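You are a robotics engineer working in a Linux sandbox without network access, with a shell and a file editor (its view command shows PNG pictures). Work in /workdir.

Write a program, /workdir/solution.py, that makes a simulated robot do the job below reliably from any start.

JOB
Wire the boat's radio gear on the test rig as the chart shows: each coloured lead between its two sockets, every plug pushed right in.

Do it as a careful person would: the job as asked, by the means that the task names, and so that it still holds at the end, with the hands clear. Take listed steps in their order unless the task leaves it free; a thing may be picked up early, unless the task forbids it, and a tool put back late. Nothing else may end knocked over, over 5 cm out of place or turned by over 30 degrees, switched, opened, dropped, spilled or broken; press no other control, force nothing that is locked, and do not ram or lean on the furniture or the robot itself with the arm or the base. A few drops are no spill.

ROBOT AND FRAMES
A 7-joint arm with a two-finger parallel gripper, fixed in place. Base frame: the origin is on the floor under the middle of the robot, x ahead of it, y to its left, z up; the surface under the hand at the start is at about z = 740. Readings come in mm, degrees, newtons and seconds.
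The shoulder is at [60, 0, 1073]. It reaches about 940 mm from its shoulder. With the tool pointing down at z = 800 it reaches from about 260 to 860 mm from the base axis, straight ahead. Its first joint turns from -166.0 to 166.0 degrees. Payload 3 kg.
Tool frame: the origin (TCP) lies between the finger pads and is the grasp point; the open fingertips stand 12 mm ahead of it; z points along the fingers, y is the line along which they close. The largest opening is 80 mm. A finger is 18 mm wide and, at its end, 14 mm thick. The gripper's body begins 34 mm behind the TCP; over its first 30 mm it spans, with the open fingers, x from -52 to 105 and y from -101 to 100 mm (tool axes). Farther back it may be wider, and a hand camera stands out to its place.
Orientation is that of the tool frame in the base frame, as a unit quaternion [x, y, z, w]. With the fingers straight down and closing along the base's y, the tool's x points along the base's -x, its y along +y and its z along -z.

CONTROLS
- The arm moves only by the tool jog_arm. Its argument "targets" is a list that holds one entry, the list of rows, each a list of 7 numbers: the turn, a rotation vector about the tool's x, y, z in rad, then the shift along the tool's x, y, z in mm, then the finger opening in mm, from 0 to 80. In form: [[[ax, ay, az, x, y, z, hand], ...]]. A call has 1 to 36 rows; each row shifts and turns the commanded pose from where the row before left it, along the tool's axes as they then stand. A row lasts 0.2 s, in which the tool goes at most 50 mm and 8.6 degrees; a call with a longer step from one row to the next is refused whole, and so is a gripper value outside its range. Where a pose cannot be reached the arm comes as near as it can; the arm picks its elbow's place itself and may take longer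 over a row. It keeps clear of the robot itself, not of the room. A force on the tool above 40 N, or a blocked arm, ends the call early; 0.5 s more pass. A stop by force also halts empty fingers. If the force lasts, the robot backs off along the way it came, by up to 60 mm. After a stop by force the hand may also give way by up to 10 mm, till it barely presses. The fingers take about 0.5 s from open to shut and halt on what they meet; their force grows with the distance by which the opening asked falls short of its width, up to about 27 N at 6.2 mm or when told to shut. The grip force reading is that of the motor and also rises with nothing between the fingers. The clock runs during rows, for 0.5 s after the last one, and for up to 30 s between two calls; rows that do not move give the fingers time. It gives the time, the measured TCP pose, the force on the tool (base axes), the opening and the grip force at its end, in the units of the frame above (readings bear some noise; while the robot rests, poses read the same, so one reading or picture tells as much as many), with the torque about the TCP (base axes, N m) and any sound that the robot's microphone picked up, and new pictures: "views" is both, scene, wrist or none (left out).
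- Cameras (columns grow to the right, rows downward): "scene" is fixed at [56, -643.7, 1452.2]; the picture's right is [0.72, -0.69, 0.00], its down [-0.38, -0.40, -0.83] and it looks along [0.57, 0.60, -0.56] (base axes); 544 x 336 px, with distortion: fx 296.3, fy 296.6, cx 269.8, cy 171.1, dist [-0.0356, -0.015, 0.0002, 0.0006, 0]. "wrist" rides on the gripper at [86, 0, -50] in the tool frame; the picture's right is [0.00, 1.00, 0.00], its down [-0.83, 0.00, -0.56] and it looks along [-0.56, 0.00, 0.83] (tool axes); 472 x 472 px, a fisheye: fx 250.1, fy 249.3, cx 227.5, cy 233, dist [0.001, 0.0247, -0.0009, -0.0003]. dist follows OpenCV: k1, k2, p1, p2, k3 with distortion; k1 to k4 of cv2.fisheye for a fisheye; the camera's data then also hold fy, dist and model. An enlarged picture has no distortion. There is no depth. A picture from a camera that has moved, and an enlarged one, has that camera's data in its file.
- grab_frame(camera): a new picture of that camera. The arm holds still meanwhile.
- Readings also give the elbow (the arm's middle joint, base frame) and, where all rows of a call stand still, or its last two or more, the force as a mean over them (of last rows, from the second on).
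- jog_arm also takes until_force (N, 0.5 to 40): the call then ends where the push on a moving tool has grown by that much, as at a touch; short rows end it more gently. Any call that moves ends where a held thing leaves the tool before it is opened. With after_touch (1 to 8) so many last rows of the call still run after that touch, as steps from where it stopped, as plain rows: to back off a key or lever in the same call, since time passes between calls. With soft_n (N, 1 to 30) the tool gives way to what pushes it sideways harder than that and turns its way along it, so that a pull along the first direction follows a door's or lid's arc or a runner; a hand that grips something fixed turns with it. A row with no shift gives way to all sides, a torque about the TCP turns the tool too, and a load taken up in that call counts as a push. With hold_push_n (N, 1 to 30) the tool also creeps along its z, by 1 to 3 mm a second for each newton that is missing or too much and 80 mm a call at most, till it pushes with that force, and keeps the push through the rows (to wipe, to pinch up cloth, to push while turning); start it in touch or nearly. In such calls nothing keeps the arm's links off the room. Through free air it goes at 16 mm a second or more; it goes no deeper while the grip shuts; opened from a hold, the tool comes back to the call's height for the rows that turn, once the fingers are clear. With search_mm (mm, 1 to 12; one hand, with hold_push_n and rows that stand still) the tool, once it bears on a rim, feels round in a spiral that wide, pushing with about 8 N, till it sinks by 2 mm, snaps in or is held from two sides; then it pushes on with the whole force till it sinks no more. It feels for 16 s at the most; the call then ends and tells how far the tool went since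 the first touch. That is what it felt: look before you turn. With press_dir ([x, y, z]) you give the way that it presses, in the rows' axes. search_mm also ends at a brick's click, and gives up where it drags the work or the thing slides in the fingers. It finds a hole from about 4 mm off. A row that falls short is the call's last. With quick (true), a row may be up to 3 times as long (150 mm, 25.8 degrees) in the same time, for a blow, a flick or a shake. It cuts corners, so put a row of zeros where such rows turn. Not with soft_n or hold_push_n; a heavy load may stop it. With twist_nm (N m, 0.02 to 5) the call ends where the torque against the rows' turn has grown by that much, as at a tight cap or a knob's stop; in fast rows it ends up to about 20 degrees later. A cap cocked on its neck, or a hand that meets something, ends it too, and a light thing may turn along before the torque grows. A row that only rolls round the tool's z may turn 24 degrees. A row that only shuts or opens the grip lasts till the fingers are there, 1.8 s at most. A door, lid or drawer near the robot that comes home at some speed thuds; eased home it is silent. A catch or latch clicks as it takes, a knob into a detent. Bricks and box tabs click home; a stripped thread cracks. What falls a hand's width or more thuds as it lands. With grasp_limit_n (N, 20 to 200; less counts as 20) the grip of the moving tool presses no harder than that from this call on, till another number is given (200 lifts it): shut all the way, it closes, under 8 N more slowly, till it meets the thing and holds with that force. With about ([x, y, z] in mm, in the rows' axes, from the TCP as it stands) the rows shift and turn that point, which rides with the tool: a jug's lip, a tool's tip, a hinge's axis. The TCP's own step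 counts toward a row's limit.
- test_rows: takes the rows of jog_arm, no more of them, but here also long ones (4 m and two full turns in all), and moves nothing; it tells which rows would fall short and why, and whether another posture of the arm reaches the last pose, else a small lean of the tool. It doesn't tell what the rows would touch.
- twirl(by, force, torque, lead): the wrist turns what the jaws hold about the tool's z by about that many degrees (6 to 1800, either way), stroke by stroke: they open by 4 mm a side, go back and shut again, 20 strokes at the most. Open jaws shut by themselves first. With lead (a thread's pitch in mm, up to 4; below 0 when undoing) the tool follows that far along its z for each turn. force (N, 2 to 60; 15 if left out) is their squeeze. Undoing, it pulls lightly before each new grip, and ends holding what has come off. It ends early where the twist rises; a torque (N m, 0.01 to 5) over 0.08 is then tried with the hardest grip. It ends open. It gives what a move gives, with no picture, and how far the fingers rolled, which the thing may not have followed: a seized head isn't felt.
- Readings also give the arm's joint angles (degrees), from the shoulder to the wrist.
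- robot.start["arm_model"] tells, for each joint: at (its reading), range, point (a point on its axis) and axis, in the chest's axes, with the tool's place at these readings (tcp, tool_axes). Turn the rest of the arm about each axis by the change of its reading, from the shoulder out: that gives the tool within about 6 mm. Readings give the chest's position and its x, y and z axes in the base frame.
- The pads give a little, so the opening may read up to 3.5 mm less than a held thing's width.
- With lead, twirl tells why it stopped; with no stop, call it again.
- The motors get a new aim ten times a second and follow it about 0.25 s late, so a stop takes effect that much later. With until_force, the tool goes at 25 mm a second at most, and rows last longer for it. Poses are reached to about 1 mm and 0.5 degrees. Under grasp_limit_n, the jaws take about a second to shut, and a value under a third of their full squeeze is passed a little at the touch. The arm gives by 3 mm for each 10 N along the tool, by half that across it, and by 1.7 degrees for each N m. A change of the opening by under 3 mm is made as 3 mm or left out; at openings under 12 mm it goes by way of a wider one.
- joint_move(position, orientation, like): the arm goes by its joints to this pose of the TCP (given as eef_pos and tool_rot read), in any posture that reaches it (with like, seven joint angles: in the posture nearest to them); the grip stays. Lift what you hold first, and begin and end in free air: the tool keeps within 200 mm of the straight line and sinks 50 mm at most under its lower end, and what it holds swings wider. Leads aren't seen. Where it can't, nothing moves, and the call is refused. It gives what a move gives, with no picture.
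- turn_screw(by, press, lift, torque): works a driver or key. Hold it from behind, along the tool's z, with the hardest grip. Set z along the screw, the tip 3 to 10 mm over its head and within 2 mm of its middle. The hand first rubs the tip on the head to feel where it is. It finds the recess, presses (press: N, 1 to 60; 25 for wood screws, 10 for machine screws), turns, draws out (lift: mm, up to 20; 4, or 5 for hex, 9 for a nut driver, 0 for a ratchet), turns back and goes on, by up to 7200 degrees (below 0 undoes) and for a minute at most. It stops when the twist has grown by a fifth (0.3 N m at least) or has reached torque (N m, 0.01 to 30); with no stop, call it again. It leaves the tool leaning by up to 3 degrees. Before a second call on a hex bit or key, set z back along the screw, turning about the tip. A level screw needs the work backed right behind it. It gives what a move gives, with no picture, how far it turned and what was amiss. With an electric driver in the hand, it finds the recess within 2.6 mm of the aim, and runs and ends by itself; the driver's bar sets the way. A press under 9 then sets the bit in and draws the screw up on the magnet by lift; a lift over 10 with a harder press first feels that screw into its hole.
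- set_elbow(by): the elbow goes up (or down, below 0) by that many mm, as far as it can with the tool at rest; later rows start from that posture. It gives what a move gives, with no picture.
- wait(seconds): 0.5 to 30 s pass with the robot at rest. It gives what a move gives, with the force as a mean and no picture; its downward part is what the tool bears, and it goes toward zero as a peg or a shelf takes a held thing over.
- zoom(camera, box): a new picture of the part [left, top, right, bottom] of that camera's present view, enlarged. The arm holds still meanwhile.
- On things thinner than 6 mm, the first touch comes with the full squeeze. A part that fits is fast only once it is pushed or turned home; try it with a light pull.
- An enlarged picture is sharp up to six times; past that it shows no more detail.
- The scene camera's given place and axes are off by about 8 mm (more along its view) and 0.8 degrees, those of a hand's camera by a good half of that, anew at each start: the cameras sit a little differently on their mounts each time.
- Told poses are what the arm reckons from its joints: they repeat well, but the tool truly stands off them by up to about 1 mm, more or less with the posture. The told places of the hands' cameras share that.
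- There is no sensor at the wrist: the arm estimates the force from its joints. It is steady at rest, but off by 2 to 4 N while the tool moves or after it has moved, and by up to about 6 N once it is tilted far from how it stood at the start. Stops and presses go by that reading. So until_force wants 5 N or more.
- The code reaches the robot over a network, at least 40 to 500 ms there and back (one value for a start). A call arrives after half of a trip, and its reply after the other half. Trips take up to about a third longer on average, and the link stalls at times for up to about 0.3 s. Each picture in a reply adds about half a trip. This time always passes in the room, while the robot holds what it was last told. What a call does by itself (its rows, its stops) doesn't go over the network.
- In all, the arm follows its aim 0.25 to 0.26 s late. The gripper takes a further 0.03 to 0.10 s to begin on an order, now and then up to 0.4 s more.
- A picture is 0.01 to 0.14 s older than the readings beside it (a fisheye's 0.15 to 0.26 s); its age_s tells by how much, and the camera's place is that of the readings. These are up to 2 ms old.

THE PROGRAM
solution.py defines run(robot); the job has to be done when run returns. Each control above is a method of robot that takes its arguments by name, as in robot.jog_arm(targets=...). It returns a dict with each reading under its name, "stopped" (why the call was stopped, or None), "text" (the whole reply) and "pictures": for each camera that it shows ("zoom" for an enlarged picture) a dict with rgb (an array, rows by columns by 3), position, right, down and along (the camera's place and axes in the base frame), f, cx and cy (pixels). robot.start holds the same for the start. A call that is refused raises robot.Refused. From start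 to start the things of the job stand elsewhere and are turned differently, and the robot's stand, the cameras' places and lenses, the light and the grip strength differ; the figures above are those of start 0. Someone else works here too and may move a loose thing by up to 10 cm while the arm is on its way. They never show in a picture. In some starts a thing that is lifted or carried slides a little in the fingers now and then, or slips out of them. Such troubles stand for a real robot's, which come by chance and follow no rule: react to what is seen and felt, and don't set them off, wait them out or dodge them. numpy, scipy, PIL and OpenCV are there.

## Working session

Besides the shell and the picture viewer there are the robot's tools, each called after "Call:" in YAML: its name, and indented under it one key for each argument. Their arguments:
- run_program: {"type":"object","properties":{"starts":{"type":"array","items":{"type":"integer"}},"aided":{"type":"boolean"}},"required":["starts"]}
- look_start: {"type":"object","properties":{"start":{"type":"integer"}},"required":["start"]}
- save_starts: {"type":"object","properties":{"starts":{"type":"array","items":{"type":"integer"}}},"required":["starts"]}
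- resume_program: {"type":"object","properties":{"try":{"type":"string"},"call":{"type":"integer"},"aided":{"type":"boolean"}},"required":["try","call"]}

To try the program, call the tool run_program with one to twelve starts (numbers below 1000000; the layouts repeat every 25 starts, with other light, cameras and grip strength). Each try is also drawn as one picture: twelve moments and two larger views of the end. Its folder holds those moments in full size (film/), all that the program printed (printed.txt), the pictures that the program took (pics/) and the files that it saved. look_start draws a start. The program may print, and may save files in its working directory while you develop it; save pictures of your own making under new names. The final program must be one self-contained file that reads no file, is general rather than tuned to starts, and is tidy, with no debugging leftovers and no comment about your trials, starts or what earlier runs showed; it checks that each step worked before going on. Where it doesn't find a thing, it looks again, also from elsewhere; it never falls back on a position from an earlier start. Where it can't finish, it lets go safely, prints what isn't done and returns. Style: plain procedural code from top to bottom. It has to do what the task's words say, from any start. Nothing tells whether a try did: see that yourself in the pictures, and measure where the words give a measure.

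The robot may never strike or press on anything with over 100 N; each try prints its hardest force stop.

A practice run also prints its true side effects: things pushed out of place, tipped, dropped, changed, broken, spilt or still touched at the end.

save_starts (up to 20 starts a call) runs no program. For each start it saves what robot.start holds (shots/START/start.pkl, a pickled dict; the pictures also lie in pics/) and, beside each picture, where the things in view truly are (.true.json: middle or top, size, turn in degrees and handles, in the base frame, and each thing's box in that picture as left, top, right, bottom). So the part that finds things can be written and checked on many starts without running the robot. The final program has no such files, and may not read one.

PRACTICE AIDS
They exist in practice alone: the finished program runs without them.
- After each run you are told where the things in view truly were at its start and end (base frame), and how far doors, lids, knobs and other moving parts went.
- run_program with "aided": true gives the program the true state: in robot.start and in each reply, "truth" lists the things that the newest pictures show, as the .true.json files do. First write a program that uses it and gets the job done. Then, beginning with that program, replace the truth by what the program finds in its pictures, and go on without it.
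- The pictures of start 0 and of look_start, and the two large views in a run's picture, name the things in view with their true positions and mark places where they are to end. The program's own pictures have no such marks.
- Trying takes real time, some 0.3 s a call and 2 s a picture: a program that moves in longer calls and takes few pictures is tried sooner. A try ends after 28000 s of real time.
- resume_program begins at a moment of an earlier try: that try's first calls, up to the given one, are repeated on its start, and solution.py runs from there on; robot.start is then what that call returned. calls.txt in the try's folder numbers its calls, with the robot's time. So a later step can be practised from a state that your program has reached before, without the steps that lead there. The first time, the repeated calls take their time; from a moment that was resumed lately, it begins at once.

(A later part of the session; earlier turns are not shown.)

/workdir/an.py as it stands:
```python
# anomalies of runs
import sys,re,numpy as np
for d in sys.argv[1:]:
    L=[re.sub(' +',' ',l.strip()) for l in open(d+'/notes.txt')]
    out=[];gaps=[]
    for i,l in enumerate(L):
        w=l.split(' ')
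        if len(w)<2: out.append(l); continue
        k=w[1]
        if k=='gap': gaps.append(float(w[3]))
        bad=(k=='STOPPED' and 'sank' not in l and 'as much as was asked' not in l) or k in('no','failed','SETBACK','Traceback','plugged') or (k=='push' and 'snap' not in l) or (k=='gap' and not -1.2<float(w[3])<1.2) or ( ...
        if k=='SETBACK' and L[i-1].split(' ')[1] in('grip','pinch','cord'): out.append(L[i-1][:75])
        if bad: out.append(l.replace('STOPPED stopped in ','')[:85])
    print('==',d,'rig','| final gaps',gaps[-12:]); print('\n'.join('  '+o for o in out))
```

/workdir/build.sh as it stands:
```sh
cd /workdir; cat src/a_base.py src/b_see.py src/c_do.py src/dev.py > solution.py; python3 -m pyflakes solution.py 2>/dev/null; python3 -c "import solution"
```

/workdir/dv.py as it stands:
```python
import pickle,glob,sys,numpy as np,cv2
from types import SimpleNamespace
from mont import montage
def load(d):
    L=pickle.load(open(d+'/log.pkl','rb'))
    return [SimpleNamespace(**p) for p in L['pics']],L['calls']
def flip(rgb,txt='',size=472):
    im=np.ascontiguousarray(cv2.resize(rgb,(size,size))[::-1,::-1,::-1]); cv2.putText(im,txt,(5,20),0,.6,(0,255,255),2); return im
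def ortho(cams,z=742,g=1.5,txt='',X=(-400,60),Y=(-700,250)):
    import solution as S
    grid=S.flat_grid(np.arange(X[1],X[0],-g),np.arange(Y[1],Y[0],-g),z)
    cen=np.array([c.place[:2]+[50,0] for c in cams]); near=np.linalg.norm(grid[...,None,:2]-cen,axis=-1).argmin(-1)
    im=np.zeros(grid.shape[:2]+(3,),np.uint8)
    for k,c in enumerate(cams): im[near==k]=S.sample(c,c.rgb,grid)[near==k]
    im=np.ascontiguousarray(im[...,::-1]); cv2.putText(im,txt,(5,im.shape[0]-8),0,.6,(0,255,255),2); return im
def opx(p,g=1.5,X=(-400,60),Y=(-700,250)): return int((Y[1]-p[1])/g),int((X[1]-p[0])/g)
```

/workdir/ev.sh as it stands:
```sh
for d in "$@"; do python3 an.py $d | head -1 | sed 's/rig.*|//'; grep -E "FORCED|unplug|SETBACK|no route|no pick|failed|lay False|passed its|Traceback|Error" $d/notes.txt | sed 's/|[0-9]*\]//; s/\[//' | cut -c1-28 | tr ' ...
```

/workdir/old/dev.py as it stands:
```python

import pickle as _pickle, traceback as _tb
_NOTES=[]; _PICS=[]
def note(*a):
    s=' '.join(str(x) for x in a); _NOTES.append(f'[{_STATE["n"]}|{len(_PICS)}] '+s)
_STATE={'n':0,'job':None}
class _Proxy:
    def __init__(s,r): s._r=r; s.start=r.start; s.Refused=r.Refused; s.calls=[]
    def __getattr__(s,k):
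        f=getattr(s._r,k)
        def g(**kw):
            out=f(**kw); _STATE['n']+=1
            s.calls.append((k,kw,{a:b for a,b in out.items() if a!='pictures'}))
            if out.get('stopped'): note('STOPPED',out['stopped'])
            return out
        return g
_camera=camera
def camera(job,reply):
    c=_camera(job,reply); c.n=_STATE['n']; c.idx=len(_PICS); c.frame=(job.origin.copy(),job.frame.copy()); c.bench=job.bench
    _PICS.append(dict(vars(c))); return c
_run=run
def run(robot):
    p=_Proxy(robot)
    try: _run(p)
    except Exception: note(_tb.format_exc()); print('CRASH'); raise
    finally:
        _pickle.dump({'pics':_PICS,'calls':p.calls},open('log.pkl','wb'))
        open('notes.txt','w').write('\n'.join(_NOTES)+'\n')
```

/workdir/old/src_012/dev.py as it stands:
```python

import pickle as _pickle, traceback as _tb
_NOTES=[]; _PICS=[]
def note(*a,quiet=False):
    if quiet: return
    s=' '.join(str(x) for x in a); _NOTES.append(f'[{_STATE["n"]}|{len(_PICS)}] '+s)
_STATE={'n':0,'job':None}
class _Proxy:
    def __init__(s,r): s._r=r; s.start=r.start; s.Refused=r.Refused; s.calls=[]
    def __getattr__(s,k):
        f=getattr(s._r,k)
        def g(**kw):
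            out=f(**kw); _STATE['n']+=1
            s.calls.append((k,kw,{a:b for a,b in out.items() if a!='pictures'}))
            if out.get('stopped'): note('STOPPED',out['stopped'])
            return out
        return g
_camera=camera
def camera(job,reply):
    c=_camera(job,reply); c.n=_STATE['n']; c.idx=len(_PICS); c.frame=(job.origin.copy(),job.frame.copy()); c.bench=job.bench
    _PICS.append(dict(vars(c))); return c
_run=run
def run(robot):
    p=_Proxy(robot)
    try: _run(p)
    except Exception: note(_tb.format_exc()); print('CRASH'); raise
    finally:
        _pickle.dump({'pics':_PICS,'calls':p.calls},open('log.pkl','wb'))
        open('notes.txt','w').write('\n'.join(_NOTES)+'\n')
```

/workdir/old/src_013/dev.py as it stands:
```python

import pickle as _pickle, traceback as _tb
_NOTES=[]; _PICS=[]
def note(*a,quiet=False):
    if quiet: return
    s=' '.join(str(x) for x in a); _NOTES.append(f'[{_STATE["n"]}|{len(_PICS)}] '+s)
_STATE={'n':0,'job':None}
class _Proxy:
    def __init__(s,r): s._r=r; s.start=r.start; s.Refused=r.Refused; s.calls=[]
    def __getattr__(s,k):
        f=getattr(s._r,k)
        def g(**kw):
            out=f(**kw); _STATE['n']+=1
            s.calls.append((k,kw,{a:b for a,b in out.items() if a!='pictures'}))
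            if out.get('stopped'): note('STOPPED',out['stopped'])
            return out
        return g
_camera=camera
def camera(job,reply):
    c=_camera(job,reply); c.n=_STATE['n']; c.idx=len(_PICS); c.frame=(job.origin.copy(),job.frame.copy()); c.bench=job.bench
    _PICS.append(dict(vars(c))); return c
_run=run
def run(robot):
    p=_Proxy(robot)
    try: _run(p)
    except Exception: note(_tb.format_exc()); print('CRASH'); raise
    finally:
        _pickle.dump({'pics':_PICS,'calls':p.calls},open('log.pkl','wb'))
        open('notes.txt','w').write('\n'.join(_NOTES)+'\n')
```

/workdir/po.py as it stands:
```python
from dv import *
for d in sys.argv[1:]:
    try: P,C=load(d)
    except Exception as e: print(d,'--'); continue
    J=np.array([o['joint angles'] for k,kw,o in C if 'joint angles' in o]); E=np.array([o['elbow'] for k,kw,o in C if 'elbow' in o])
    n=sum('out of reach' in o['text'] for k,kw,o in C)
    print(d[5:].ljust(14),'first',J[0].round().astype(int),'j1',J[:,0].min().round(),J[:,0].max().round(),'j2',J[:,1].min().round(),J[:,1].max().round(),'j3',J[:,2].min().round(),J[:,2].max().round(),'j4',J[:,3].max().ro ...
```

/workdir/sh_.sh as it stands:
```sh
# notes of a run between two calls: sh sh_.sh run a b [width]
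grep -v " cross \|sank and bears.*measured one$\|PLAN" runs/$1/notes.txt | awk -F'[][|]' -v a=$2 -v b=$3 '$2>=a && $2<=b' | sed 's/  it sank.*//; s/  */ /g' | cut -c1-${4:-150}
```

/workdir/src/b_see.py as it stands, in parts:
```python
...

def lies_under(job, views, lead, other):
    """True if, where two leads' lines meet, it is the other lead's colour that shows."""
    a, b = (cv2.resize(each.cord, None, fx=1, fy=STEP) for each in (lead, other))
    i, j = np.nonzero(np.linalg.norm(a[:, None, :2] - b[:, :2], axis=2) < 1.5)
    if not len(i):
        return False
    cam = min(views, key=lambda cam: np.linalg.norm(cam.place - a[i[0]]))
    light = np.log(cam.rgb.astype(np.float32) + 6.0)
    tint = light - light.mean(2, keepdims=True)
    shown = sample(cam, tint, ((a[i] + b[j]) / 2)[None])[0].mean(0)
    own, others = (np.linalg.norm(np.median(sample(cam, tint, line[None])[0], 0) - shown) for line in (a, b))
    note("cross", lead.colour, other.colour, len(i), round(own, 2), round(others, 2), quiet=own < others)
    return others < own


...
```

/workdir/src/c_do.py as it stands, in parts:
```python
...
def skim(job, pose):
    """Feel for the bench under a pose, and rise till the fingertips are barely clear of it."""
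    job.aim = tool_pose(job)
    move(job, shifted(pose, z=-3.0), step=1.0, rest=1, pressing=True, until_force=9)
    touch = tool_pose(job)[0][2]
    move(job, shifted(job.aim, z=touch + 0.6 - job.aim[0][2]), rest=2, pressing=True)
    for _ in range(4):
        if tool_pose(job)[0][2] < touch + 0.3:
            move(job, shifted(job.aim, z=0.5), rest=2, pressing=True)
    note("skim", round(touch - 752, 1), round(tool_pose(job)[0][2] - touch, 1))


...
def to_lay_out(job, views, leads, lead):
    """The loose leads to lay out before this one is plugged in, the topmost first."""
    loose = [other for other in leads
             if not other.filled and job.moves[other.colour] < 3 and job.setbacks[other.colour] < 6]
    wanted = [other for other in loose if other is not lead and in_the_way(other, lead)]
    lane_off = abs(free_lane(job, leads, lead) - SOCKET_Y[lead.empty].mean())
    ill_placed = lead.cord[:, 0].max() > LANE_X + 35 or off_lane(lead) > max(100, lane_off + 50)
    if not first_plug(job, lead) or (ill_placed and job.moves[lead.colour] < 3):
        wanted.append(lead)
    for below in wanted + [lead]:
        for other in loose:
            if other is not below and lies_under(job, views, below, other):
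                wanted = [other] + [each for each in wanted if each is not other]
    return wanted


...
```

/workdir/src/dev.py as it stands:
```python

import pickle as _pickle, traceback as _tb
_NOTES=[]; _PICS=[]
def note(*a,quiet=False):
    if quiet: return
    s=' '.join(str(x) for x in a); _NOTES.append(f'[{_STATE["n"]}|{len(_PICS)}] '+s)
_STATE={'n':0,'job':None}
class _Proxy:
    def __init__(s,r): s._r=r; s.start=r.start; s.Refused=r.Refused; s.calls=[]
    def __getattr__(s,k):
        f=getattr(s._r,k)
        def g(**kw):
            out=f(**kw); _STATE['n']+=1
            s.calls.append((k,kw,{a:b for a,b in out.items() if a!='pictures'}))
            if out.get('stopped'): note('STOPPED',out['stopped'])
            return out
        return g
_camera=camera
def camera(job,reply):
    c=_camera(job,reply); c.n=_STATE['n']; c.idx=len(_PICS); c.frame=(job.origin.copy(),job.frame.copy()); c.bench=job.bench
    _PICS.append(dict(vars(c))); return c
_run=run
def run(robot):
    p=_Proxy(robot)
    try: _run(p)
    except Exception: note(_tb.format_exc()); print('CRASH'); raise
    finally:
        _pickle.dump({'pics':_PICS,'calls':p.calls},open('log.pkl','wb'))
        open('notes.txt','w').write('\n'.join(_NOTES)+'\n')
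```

```bash
cd /workdir; cp solution.py old/sol_029.py; sh ev.sh runs/029_* | cut -c1-260; python3 po.py runs/029_*; grep -c square runs/029_*/notes.txt; grep -h REFUSED runs/029_*/notes.txt; grep -h square runs/029_start1[05][02]/notes.txt | head -30; grep -B4 -A4 -E "STOPPED.*(40|above|limit)" runs/029_start102/notes.txt runs/029_start150/notes.txt | cut -c1-260
```

```text
== runs/029_start102  final gaps [-0.4, -0.2, -0.1, 0.0, 0.2, 0.7, 0.4, 0.9, 0.5, 0.8, 0.8, 0.5]
101 STOPPED stopped in row 5;101 push [ 0.1 -1.5 -1. ] sn;
== runs/029_start103  final gaps [0.0, 0.5, 0.7, 0.3, 0.4, 0.6, 0.5, 0.1, 0.2, 0.6, 0.5, 0.1]

== runs/029_start107  final gaps [0.1, 0.0, 0.2, 0.0, -0.5, 0.3, 0.3, 0.4, 0.2, 0.4, 0.6, 0.2]

== runs/029_start111  final gaps [0.0, -0.1, 0.0, 0.3, 0.1, 0.0, 0.1, 0.0, 0.2, -0.1, 0.2, 0.2]

== runs/029_start123  final gaps [-0.2, 0.5, 0.2, 0.0, 0.0, 0.7, 0.5, 0.5, 0.2, 0.6, 0.4, 0.4]

== runs/029_start150  final gaps [0.3, 0.5, 0.3, 0.5, -0.1, 0.2, 0.4, 0.2, 0.2, 0.3, 0.3, 0.0]
176 STOPPED stopped in row 4;
== runs/029_start156  final gaps [-0.4, 0.3, 0.2, 0.4, -0.6, 0.0, 0.6, 0.5, 0.5, 0.5, 0.6, 0.5]

== runs/029_start160  final gaps [0.7, 0.5, 0.4, 0.0, 0.4, 0.5, 0.6, 0.1, 0.4, 0.1, 0.3, 0.3]
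375 failed True 12.2;378 S-yellow;
== runs/029_start173  final gaps [-0.8, -0.3, 0.0, 0.2, 0.0, 0.3, 0.1, 0.3, 0.5, 0.9, 0.6, 0.7]

== runs/029_start60  final gaps [0.5, 0.4, 0.5, 0.3, 0.6, 0.7, 0.3, 0.3, 0.5, 0.4, 0.2, 0.2]

029_start102   first [ 60 -53 -53 171 -69  39  45] j1 -16.0 130.0 j2 -53.0 76.0 j3 -99.0 44.0 j4 171.0 j6 5.0 j7 -129.0 87.0 elbow z 1070.0 1289.0 short 0
029_start103   first [ 82  -3   4 145   0  13   0] j1 16.0 93.0 j2 -15.0 76.0 j3 -28.0 51.0 j4 153.0 j6 2.0 j7 -115.0 110.0 elbow z 1072.0 1290.0 short 0
029_start107   first [ 18 -70 -53 174 -66  57  39] j1 -70.0 83.0 j2 -70.0 57.0 j3 -80.0 51.0 j4 174.0 j6 -4.0 j7 -122.0 90.0 elbow z 1179.0 1302.0 short 1
029_start111   first [ 34 -23  -5 166  -7  12   5] j1 -81.0 55.0 j2 -23.0 60.0 j3 -38.0 62.0 j4 166.0 j6 -4.0 j7 -101.0 79.0 elbow z 1161.0 1308.0 short 0
029_start123   first [ 84 -11  -1 155  -1  12   1] j1 -23.0 92.0 j2 -15.0 68.0 j3 -39.0 52.0 j4 155.0 j6 2.0 j7 -138.0 84.0 elbow z 1118.0 1302.0 short 0
029_start150   first [  9 -12 -34 137  -8  53   6] j1 -47.0 59.0 j2 -17.0 64.0 j3 -40.0 52.0 j4 166.0 j6 -4.0 j7 -116.0 118.0 elbow z 1136.0 1315.0 short 0
029_start156   first [ 83 -30 -14 171 -19  15  13] j1 -13.0 86.0 j2 -30.0 77.0 j3 -32.0 40.0 j4 171.0 j6 3.0 j7 -117.0 107.0 elbow z 1069.0 1298.0 short 0
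029_start160   first [ 20 -36 -20 174 -29  18  19] j1 -67.0 55.0 j2 -36.0 56.0 j3 -33.0 50.0 j4 174.0 j6 -4.0 j7 -113.0 119.0 elbow z 1184.0 1311.0 short 0
029_start173   first [ 90 -34  -7 174 -11  15   8] j1 -8.0 96.0 j2 -34.0 69.0 j3 -48.0 47.0 j4 174.0 j6 3.0 j7 -113.0 116.0 elbow z 1115.0 1296.0 short 0
029_start60    first [ 39 -10  -4 154  -3  12   2] j1 -86.0 58.0 j2 -20.0 57.0 j3 -41.0 60.0 j4 165.0 j6 -5.0 j7 -112.0 111.0 elbow z 1181.0 1316.0 short 0
runs/029_start102/notes.txt:5
runs/029_start103/notes.txt:2
runs/029_start107/notes.txt:5
runs/029_start111/notes.txt:4
runs/029_start123/notes.txt:5
runs/029_start150/notes.txt:5
runs/029_start156/notes.txt:4
runs/029_start160/notes.txt:5
runs/029_start173/notes.txt:6
runs/029_start60/notes.txt:4
[9|6] square [109.0, -32.5, -71.2, 135.9, -35.6, 60.7, 26.6]
[198|84] square [-15.8, -10.9, 30.1, 137.6, 6.7, 52.0, -4.9]
[268|112] square [-1.9, -10.5, 25.7, 137.5, 5.9, 52.1, -4.8]
[309|124] square [21.2, -13.3, 43.7, 137.4, 11.3, 52.9, -8.2]
[379|152] square [86.4, -11.0, -28.7, 137.6, -6.7, 52.0, 5.6]
[1|0] square [9.3, -11.5, -34.1, 137.3, -8.1, 52.6, 6.4]
[11|6] square [-11.3, -11.4, 28.7, 137.9, 7.5, 51.8, -5.8]
[49|28] square [-12.7, -12.4, 40.0, 137.1, 10.2, 53.1, -7.6]
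[260|103] square [-33.3, -10.8, 26.2, 137.7, 6.3, 51.9, -5.0]
[351|136] square [-13.2, -15.7, 52.3, 137.1, 15.7, 53.6, -11.8]
runs/029_start102/notes.txt-[92|49] cross orange white 8 0.9 0.05
runs/029_start102/notes.txt-[92|49] PLAN r4.3:wyor y5.2:wroy w2.3:wo o3.2:wo b1.7:b g-10.0:
runs/029_start102/notes.txt-[96|51] close green 2 [-0.6 -2.6  0.1] [-100.   -2.   -1.] -99 [0.78, 0.78, 0.75]
runs/029_start102/notes.txt-[99|51] grip False [ 0.1  0.4 -0.3] 12.2 44.3 stretch 606 [-100.  -12.    0.]
runs/029_start102/notes.txt:[101|51] STOPPED stopped in row 5: the force on the tool passed its limit at 42 N (the readings are from after the stop); the commanded pose is now the measured one
runs/029_start102/notes.txt-[101|51] push [ 0.1 -1.5 -1. ] snap 12.2 [6.4, 6.5, 0.5]  the force on the tool passed its limit at  stretch 707
runs/029_start102/notes.txt-[105|52] gap 11 0.1 [-0.3 -0.1 -0. ] 0.77
runs/029_start102/notes.txt-[109|56] SCENE [8, 11] r79(-123,-5,-3|0.76)(-126,-58,-3|0.75) y79(3,108,17|0.60)(17,57,17|0.59) w79(-104,-182,6|0.75)(-98,-235,4|0.75) o79(-46,-135,9|0.63)(-39,-187,9|0.65) b79(-204,-430,-5|0.68)(-204,-463,18|0.67)
runs/029_start102/notes.txt-[109|56] cross orange white 8 0.87 0.08
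--
runs/029_start150/notes.txt-[161|66] lay True 2.5 [-331. -540.  757.] 90
runs/029_start150/notes.txt-[169|70] SCENE [0, 2] y79(-212,73,3|0.59)(-170,-24,-2|0.66) w79(-211,189,22|0.75)(-201,135,26|0.79) o79(-208,-184,7|0.66)(-199,-262,2|0.63) b79(-206,-493,7|0.59)(-203,-561,11|0.51) g79(-115,-391,3|0.67)(-113,-443,1|0.67)
runs/029_start150/notes.txt-[169|70] PLAN y2.4:y w4.2:w o3.4:go b1.8:g g1.3:g
runs/029_start150/notes.txt-[173|72] cord green 2 [-248. -414.  742.] 82 1.0 2.0 0.0
runs/029_start150/notes.txt:[176|72] STOPPED stopped in row 4: the force on the tool passed its limit at 40 N (the readings are from after the stop); the commanded pose is now the measured one
runs/029_start150/notes.txt-[178|72] skim 0.6 0.7
runs/029_start150/notes.txt-[179|72] pinch [ 0.4 -0.  -0.3] 2.8
runs/029_start150/notes.txt-[181|72] lay True 2.5 [-331. -400.  757.] 90
runs/029_start150/notes.txt-[193|80] SCENE [0, 2] y79(-213,74,3|0.65)(-171,-24,-1|0.64) w79(-210,189,19|0.76)(-201,136,26|0.78) o79(-208,-184,7|0.70)(-199,-262,2|0.65) b79(-208,-493,10|0.66)(-205,-561,11|0.60) g79(-208,-360,2|0.66)(-199,-447,-3|0.70)
```

```bash
cd /workdir; cat cl.py | head -20; python3 cl.py 029_start150:176; python3 cl.py 029_start150:179 | tail -3;  python3 cl.py 029_start102:101; sh sh_.sh 029_start160 362 400 200 | grep -v cross; python3 cl.py 029_start160:374
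```

```text
from dv import *
for a in sys.argv[1:]:
    d,ns=a.split(':'); P,C=load('runs/'+d)
    for n in map(int,ns.split(',')):
        print(d,n,'bench',round(P[-1].bench,1))
        for k in range(n-3,n+1):
            name,kw,o=C[k]
            print('  ',k+1,name,len(kw.get('targets',[[]])[0]),{a:b for a,b in kw.items() if a not in('targets','views')},o.get('time'),o.get('eef_pos'),o.get('contact_force'),o.get('wrist_torque'),o.get('finger_gap'),o.get('finger_force'),o.get('heard'),str(o.get('stopped'))[:40])
029_start150 176 bench 740.0
   174 jog_arm 2 {} 411.7 [491.9, 3.7, 773.3] [-0.8, 1.0, 1.2] [-0.08, -0.06, 0.08] 18.2 0.1 None None
   175 jog_arm 9 {'until_force': 9} 414.1 [492.5, 3.7, 752.9] [-0.2, 0.3, 2.4] [0.01, -0.02, 0.03] 18.2 0.0 None None
   176 jog_arm 4 {'until_force': 9} 415.4 [492.3, 3.8, 752.6] [0.1, -1.2, 0.4] [0.06, -0.02, 0.04] 18.2 0.1 None stopped in row 4: the force on the tool 
   177 jog_arm 3 {} 416.6 [492.0, 4.0, 752.3] [0.1, -0.6, -0.1] [-0.01, -0.01, -0.01] 18.2 0.1 None None
   178 jog_arm 3 {} 417.8 [492.2, 3.6, 753.3] [-0.3, -0.8, 0.1] [0.0, -0.05, 0.0] 18.2 0.0 None None
   179 jog_arm 4 {} 419.4 [492.3, 3.7, 753.3] [-0.2, -0.7, 0.1] [0.0, -0.04, 0.0] 2.8 25.9 None None
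   180 jog_arm 13 {'until_force': 10} 427.8 [562.0, -5.6, 934.4] [-1.0, -0.5, -0.6] [0.07, -0.09, -0.01] 2.5 25.8 None None
029_start102 101 bench 739.9
   99 jog_arm 4 {} 283.1 [746.0, 126.2, 754.6] [-0.4, 2.1, -0.9] [-0.15, 0.04, -0.06] 12.2 44.3 None None
   100 jog_arm 24 {'until_force': 14} 292.8 [843.0, 233.9, 770.2] [0.5, 1.2, -0.2] [-0.06, 0.09, -0.01] 12.2 44.3 None None
   101 jog_arm 5 {'hold_push_n': 28, 'press_dir': [-0.984853938387063, 0.0002476732404418065, 0.17338586649856422], 'search_mm': 5} 296.8 [853.5, 247.2, 771.9] [-2.5, -1.3, -0.7] [0.08, 0.06, -0.11] 12.2 43.4 snap stopped in row 5: the force on the tool 
   102 jog_arm 3 {} 298.9 [853.4, 247.2, 771.8] [0.7, 1.4, -0.6] [-0.03, 0.11, -0.1] 22.1 0.0 None None
[363|145] SCENE [0, 2, 3, 4, 5, 6, 7, 8, 9, 10, 11] y71(-167,-67,92|0.68)
[367|147] close yellow 2 [-0.6 0.3 0.6] [91. 0. 1.] 92 [0.76, 0.76, 0.5]
[370|147] grip False [ 0.4 -0.3 -0.1] 12.2 25.0 stretch 485 [ 91. -10. 0.]
[372|147] push [ 6. -0.7 -3.6] 12.2 [3.5, 0.2, 3.1]
[373|147] push [ 5.5 -0.9 -3.9] 12.2 None stretch 602
[375|147] failed True 12.2
[378|147] SETBACK yellow
[383|151] SCENE [0, 2, 3, 4, 5, 6, 7, 8, 9, 10, 11] y71(-166,-68,91|0.69)
[387|153] close yellow 2 [-1.3 1.6 0.6] [92. 1. 0.] 91 [0.75, 0.75, 0.51]
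[390|153] grip False [ 0.1 -0.5 -0.3] 12.2 24.8 stretch 486 [92. -9. 0.]
[392|153] push [ 1.1 -0.1 -1.4] snap 12.2 [7.5, -0.1, 1.2]
[396|154] gap 1 0.2 [0.3 0.1 0. ] 0.78
[397|154] square [43.2, -10.4, -23.1, 137.5, -4.9, 52.0, 3.7]
029_start160 374 bench 740.1
   372 jog_arm 5 {'hold_push_n': 28, 'press_dir': [-0.984925766427702, 0.00044378733389558226, 0.17297698598254668], 'search_mm': 5} 947.9 [723.2, 244.8, 774.5] [-3.0, -0.9, 0.5] [-0.07, -0.03, -0.08] 12.2 24.6 None stopped in row 5: it sank and bears agai
   373 jog_arm 5 {'hold_push_n': 28, 'press_dir': [-0.9920551275732651, 0.003655045193102693, 0.1257508031792601]} 949.5 [723.7, 245.0, 774.8] [-27.5, -5.6, 6.3] [-0.02, 0.06, -0.22] 12.2 24.9 None None
   374 jog_arm 5 {} 951.2 [722.7, 244.8, 774.5] [4.4, 1.1, 1.2] [-0.02, 0.02, -0.09] 12.2 25.0 None None
   375 jog_arm 5 {} 952.8 [710.5, 244.3, 770.2] [1.2, -1.8, 1.8] [0.13, 0.18, -0.09] 12.2 24.6 None None
```

View /workdir/runs/029_start102/film.png

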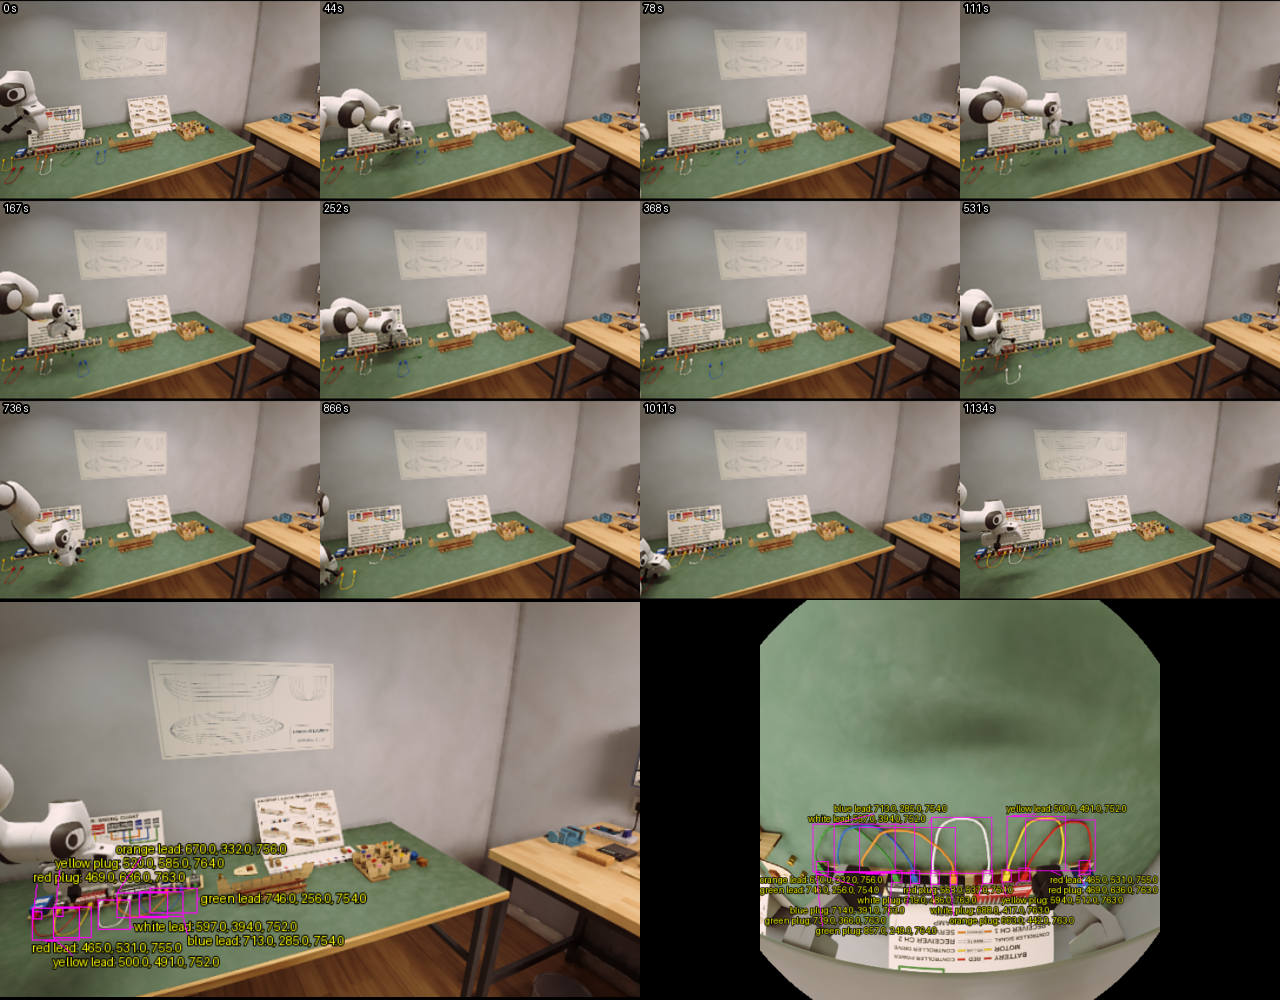

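```bash
cd /workdir; sed -i 's/move(job, shifted(pose, z=-3.0), step=1.0, rest=1/move(job, shifted(pose, z=-3.0), step=0.4, rest=1/' src/c_do.py; grep -n "step=0.4" src/c_do.py; cat clean.sh; sh clean.sh; awk 'length>120' clean.py; wc -l clean.py; python3 -m pyflakes clean.py 2>&1 | head -3; python3 - <<'E'
import ast,re
src=open('/workdir/clean.py').read(); t=ast.parse(src)
names=[n.id for n in ast.walk(t) if isinstance(n,ast.Name) and isinstance(n.ctx,ast.Load)]
for n in t.body:
    if isinstance(n,ast.FunctionDef):
        if n.name not in names: print('unused fn',n.name)
        st={x.id for x in ast.walk(n) if isinstance(x,ast.Name) and isinstance(x.ctx,ast.Store)}|{a.arg for a in n.args.args}
        ld={x.id for x in ast.walk(n) if isinstance(x,ast.Name) and isinstance(x.ctx,ast.Load)}
        if st-ld-{'_'}: print(n.name,'unused',st-ld-{'_'})
    if isinstance(n,ast.Assign):
        for x in ast.walk(n.targets[0]):
            if isinstance(x,ast.Name) and x.id not in names: print('unused const',x.id)
attrs=set(re.findall(r'job\.(\w+)',src)); print({a:len(re.findall(r'job\.'+a+r'\b',src)) for a in attrs})
E
grep -n "note\|print" clean.py; cat chart.py
```

```text
290:    move(job, shifted(pose, z=-3.0), step=0.4, rest=1, pressing=True, until_force=9)
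cd /workdir; cat src/a_base.py src/b_see.py src/c_do.py | grep -v '^ *note(' | grep -v '^ *print("setbacks"' > ${1:-clean.py}
1179 clean.py
python3.13: No module named pyflakes
lies_under unused {'job'}
unused fn run
{'bench': 26, 'heard': 3, 'lens': 2, 'setbacks': 6, 'socket_z': 4, 'shoulder': 1, 'loose': 2, 'aim': 38, 'moves': 7, 'tugs': 3, 'plugged': 10, 'robot': 8, 'opening': 6, 'right_in': 5, 'frame': 11, 'shaded_tint': 2, 'misses': 7, 'lanes': 2, 'mount': 2, 'origin': 7, 'relief': 2, 'reading': 18}
1145:        print("The rig's sockets were not found.")
1175:        print(f"The robot refused a call: {refusal}")
1179:            print(f"Not done: the {colour} lead is not right in the {SOCKET_NAMES[socket]} socket.")
from dv import *
import solution as S
ims=[]
for d in sys.argv[1:]:
    P,C=load(d); cam=P[1]
    # P[1] is in the provisional rig frame
    ys=np.arange(-60,-560,-1.6); zs=np.arange(1030,770,-1.6)
    Z,Y=np.meshgrid(zs,ys,indexing='ij'); G=np.stack([125+0.15*(Z-760),Y,Z],-1)
    im=np.ascontiguousarray(S.sample(cam,cam.rgb,G)[...,::-1]); cv2.putText(im,d.split('start')[1],(3,18),0,.6,(0,0,255),2); ims.append(im)
montage(ims,5,'v/a.png',1)
```

```bash
cd /workdir; sed -i 's/def lies_under(job, views/def lies_under(views/; s/lies_under(job, views/lies_under(views/' src/*.py; grep -n lies_under src/*.py; sh build.sh; python3 -c "import solution"
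```

```text
src/b_see.py:342:def lies_under(views, lead, other):
src/c_do.py:411:            if other is not below and lies_under(views, below, other):
```

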